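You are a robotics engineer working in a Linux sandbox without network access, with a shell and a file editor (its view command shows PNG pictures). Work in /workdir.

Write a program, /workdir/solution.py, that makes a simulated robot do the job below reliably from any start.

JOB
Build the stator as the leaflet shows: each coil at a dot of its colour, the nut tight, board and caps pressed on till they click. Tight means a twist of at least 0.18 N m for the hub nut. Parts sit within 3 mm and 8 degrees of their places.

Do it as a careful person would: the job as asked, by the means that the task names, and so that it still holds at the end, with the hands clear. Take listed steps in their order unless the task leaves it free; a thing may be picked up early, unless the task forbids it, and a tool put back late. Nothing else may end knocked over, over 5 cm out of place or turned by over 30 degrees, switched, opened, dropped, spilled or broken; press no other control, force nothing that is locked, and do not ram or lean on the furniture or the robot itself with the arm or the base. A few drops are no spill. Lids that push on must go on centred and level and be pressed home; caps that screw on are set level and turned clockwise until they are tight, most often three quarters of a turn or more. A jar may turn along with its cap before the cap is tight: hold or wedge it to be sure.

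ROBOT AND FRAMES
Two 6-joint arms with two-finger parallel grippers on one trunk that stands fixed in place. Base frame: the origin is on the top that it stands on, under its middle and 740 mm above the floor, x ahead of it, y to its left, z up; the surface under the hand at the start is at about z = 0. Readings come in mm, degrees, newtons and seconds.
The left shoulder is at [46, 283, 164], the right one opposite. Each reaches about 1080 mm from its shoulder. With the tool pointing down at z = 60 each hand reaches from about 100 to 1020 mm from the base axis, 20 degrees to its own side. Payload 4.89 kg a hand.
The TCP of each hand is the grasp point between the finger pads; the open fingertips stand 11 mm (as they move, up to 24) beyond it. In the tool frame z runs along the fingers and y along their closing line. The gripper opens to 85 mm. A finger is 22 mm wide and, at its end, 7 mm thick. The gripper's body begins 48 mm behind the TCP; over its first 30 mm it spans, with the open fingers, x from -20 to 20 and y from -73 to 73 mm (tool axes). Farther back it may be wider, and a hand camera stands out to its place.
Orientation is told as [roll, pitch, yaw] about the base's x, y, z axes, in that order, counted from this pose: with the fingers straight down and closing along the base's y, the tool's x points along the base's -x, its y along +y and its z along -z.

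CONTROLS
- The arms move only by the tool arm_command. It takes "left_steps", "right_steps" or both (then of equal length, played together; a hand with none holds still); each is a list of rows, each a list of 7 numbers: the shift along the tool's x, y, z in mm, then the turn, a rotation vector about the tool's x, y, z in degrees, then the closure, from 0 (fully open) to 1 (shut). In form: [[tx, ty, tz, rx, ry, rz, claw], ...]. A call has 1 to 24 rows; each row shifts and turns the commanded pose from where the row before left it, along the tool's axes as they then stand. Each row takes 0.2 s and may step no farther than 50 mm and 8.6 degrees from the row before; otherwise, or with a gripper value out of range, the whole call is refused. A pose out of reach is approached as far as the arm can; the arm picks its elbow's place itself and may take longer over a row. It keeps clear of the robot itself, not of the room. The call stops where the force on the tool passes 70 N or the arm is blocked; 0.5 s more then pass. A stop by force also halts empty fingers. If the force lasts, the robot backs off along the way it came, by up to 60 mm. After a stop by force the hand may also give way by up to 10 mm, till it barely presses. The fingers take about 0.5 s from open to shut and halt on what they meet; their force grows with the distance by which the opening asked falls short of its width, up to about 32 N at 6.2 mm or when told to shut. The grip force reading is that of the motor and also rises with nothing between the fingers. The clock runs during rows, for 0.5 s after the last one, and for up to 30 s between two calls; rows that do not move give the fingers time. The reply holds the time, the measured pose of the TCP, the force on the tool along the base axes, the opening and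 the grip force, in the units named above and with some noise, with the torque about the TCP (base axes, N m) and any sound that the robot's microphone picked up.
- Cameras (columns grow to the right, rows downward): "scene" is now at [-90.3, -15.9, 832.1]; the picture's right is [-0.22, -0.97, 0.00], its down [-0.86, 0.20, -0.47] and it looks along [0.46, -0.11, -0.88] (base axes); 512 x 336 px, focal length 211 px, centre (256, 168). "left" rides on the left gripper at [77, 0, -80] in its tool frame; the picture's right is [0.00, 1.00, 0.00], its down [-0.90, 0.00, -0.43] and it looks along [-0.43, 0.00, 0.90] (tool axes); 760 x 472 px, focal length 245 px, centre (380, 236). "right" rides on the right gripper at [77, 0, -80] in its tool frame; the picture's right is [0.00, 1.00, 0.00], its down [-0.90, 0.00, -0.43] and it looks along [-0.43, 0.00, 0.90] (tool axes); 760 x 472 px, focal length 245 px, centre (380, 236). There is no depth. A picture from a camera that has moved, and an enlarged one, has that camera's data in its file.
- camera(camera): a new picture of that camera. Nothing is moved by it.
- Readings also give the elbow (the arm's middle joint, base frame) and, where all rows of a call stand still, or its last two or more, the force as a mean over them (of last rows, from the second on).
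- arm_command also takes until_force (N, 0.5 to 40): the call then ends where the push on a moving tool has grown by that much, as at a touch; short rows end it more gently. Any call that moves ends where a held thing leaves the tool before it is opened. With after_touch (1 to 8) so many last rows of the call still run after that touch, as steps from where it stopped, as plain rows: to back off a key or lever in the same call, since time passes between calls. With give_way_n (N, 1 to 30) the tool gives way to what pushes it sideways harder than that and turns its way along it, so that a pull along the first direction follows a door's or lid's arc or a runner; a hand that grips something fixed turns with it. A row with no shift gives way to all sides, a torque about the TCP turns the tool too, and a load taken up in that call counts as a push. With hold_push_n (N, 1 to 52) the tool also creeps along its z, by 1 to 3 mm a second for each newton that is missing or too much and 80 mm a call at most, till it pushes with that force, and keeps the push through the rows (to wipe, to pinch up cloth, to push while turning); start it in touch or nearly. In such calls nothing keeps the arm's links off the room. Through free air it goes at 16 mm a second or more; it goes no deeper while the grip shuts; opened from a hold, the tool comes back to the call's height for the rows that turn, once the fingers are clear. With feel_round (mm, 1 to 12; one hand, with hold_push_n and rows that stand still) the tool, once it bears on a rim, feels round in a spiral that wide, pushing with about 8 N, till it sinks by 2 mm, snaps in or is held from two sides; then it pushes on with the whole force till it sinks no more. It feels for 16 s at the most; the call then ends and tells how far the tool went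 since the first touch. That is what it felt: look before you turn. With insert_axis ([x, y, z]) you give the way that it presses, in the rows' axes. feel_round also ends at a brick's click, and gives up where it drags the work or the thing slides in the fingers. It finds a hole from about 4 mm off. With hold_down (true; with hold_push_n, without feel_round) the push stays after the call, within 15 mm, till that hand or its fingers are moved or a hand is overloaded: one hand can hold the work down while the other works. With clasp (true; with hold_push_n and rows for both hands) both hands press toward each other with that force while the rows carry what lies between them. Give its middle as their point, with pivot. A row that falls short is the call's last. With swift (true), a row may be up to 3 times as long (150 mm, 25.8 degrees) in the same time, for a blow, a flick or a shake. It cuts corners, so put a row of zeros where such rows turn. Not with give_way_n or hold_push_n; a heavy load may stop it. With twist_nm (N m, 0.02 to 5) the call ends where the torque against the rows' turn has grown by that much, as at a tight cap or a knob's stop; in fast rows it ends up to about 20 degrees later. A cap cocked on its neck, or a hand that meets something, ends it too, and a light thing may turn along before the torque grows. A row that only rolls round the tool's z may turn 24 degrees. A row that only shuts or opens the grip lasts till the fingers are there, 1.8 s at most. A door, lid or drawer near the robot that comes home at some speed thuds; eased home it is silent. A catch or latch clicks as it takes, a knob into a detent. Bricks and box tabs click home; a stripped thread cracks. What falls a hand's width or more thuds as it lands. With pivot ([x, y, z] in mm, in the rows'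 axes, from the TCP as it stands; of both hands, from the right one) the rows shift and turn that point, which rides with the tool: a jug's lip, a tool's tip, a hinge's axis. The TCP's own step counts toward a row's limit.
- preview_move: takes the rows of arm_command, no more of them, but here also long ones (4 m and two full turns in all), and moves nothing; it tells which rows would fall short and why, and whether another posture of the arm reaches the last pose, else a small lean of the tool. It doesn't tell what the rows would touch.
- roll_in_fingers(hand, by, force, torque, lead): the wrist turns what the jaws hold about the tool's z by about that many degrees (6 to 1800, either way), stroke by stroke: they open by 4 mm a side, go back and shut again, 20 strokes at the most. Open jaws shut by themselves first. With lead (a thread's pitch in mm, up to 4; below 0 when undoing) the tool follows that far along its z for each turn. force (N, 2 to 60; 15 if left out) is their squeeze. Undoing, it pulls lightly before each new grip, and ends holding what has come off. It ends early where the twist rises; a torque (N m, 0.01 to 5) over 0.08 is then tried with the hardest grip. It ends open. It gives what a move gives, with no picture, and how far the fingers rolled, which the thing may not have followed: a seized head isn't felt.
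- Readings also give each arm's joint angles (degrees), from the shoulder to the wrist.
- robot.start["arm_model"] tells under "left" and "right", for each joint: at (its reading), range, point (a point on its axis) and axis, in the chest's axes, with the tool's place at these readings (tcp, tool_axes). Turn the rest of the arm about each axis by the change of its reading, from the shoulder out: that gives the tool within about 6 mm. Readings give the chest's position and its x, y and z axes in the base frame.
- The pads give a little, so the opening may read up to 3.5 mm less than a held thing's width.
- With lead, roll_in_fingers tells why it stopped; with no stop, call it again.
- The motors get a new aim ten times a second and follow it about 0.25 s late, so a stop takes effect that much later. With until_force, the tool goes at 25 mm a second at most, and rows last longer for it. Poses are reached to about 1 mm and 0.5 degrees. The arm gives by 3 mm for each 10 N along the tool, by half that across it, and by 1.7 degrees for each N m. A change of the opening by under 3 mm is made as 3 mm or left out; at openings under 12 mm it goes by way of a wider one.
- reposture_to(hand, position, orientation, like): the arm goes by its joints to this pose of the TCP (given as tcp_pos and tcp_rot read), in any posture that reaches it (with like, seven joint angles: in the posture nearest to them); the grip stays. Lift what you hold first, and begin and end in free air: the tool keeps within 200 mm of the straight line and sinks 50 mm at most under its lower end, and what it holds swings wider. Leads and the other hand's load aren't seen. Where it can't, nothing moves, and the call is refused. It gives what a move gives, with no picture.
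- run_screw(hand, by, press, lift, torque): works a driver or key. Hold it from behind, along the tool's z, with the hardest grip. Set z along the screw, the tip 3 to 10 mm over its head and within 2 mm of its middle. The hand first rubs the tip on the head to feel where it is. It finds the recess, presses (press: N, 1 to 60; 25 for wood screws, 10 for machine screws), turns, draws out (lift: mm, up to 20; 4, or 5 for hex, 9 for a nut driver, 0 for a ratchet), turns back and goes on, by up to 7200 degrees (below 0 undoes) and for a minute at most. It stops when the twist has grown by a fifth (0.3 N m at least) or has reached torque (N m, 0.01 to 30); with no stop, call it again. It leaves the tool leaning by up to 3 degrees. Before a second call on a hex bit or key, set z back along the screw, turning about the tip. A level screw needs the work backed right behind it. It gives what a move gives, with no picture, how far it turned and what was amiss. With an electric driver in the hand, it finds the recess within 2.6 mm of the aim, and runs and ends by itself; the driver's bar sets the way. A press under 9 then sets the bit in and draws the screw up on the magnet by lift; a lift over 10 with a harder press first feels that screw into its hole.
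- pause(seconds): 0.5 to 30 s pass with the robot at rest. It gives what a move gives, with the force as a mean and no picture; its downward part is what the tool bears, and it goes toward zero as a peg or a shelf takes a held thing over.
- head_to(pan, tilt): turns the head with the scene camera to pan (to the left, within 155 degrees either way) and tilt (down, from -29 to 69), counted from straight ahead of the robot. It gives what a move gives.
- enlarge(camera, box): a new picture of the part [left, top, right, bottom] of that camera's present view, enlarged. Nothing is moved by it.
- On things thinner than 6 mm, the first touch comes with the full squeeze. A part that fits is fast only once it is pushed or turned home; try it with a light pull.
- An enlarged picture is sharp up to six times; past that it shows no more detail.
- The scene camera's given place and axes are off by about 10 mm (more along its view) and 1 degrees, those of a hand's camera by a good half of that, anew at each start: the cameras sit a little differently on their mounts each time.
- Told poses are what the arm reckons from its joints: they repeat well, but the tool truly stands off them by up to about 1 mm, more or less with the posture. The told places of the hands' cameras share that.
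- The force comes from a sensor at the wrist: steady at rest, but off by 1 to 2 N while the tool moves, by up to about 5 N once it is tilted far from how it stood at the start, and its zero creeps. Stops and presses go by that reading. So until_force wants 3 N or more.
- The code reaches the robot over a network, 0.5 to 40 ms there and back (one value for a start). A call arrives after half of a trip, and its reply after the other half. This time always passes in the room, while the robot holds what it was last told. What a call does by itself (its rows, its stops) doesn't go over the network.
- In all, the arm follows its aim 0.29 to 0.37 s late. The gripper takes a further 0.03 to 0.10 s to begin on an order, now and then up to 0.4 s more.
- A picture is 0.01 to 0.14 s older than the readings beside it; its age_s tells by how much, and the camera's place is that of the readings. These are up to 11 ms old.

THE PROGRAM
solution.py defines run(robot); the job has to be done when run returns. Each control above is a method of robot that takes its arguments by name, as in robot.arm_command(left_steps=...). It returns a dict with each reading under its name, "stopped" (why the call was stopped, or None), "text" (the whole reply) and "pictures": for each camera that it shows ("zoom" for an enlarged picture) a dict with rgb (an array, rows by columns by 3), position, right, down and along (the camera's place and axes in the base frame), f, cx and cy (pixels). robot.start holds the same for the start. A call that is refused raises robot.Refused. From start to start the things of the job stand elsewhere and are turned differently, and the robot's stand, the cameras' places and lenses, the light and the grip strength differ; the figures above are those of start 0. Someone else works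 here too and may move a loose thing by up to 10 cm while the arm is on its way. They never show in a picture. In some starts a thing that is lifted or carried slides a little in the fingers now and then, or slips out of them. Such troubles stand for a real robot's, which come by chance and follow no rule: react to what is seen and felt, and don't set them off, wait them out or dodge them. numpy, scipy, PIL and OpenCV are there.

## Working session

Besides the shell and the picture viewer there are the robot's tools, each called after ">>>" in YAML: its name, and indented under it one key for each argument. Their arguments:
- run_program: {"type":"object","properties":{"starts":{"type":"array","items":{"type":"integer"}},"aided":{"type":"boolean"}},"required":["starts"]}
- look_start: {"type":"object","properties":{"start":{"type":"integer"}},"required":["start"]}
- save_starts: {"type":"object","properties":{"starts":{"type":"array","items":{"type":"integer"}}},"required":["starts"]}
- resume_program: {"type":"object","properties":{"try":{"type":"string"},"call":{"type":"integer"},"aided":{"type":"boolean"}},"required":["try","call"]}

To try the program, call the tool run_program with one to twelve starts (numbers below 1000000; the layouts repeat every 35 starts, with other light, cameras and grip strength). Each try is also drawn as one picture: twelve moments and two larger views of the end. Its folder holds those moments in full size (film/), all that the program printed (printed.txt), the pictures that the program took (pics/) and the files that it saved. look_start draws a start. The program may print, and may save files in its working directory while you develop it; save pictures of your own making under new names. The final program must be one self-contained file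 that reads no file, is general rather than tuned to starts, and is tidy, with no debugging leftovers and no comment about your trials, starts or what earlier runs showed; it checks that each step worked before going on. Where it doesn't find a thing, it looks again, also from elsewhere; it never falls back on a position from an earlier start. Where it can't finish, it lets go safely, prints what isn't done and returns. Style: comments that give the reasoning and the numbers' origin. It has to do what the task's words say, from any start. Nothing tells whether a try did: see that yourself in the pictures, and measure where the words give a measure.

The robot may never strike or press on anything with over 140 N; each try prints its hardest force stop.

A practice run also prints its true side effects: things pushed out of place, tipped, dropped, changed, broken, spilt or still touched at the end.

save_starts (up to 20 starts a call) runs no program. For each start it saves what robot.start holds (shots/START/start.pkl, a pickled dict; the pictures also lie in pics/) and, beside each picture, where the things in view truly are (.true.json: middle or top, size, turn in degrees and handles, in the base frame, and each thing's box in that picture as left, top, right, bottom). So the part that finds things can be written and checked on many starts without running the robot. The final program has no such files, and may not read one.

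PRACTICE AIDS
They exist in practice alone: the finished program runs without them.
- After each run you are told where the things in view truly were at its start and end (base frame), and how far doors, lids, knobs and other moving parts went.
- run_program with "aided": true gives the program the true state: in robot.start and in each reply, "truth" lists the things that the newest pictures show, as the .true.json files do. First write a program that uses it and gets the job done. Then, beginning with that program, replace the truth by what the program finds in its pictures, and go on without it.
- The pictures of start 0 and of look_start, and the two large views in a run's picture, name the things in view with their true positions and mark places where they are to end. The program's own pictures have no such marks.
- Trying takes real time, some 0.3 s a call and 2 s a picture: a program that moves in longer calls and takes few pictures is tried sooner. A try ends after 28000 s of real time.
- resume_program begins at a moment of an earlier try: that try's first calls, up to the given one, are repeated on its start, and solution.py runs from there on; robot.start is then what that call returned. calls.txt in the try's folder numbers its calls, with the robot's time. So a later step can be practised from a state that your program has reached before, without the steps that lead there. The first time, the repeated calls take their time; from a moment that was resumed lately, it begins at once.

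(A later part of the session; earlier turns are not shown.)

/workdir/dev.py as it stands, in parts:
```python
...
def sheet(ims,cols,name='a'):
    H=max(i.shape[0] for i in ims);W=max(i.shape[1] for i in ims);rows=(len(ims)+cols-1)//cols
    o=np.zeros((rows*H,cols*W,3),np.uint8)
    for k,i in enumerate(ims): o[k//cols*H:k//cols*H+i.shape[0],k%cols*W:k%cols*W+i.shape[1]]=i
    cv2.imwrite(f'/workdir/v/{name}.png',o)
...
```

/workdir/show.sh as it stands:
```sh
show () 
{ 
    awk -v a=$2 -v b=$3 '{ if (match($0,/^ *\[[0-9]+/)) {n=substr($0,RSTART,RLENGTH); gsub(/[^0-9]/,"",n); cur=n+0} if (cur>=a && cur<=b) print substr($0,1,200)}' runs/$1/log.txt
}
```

View /workdir/v/a.png

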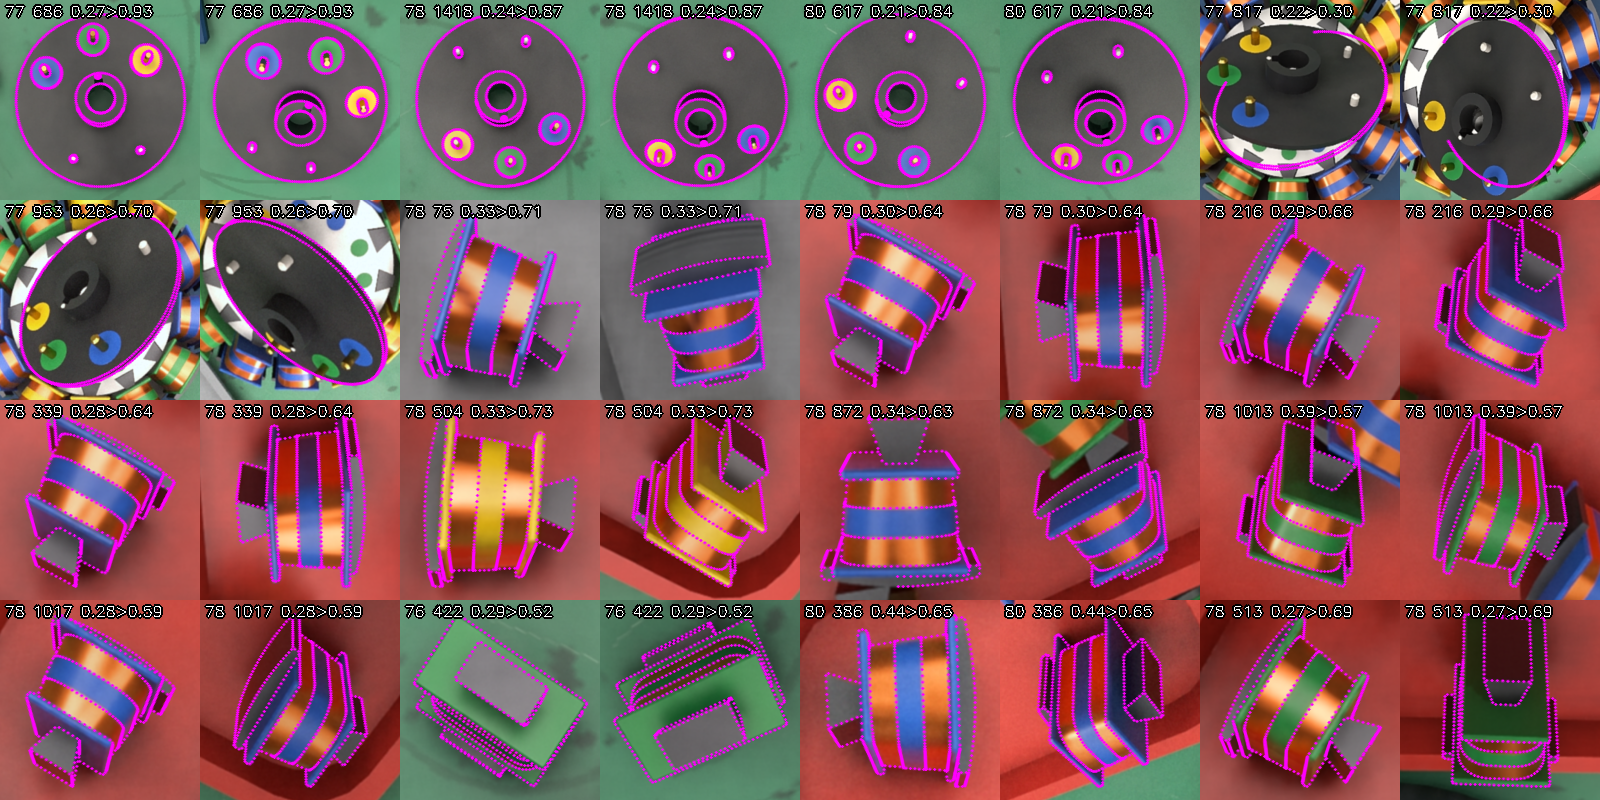

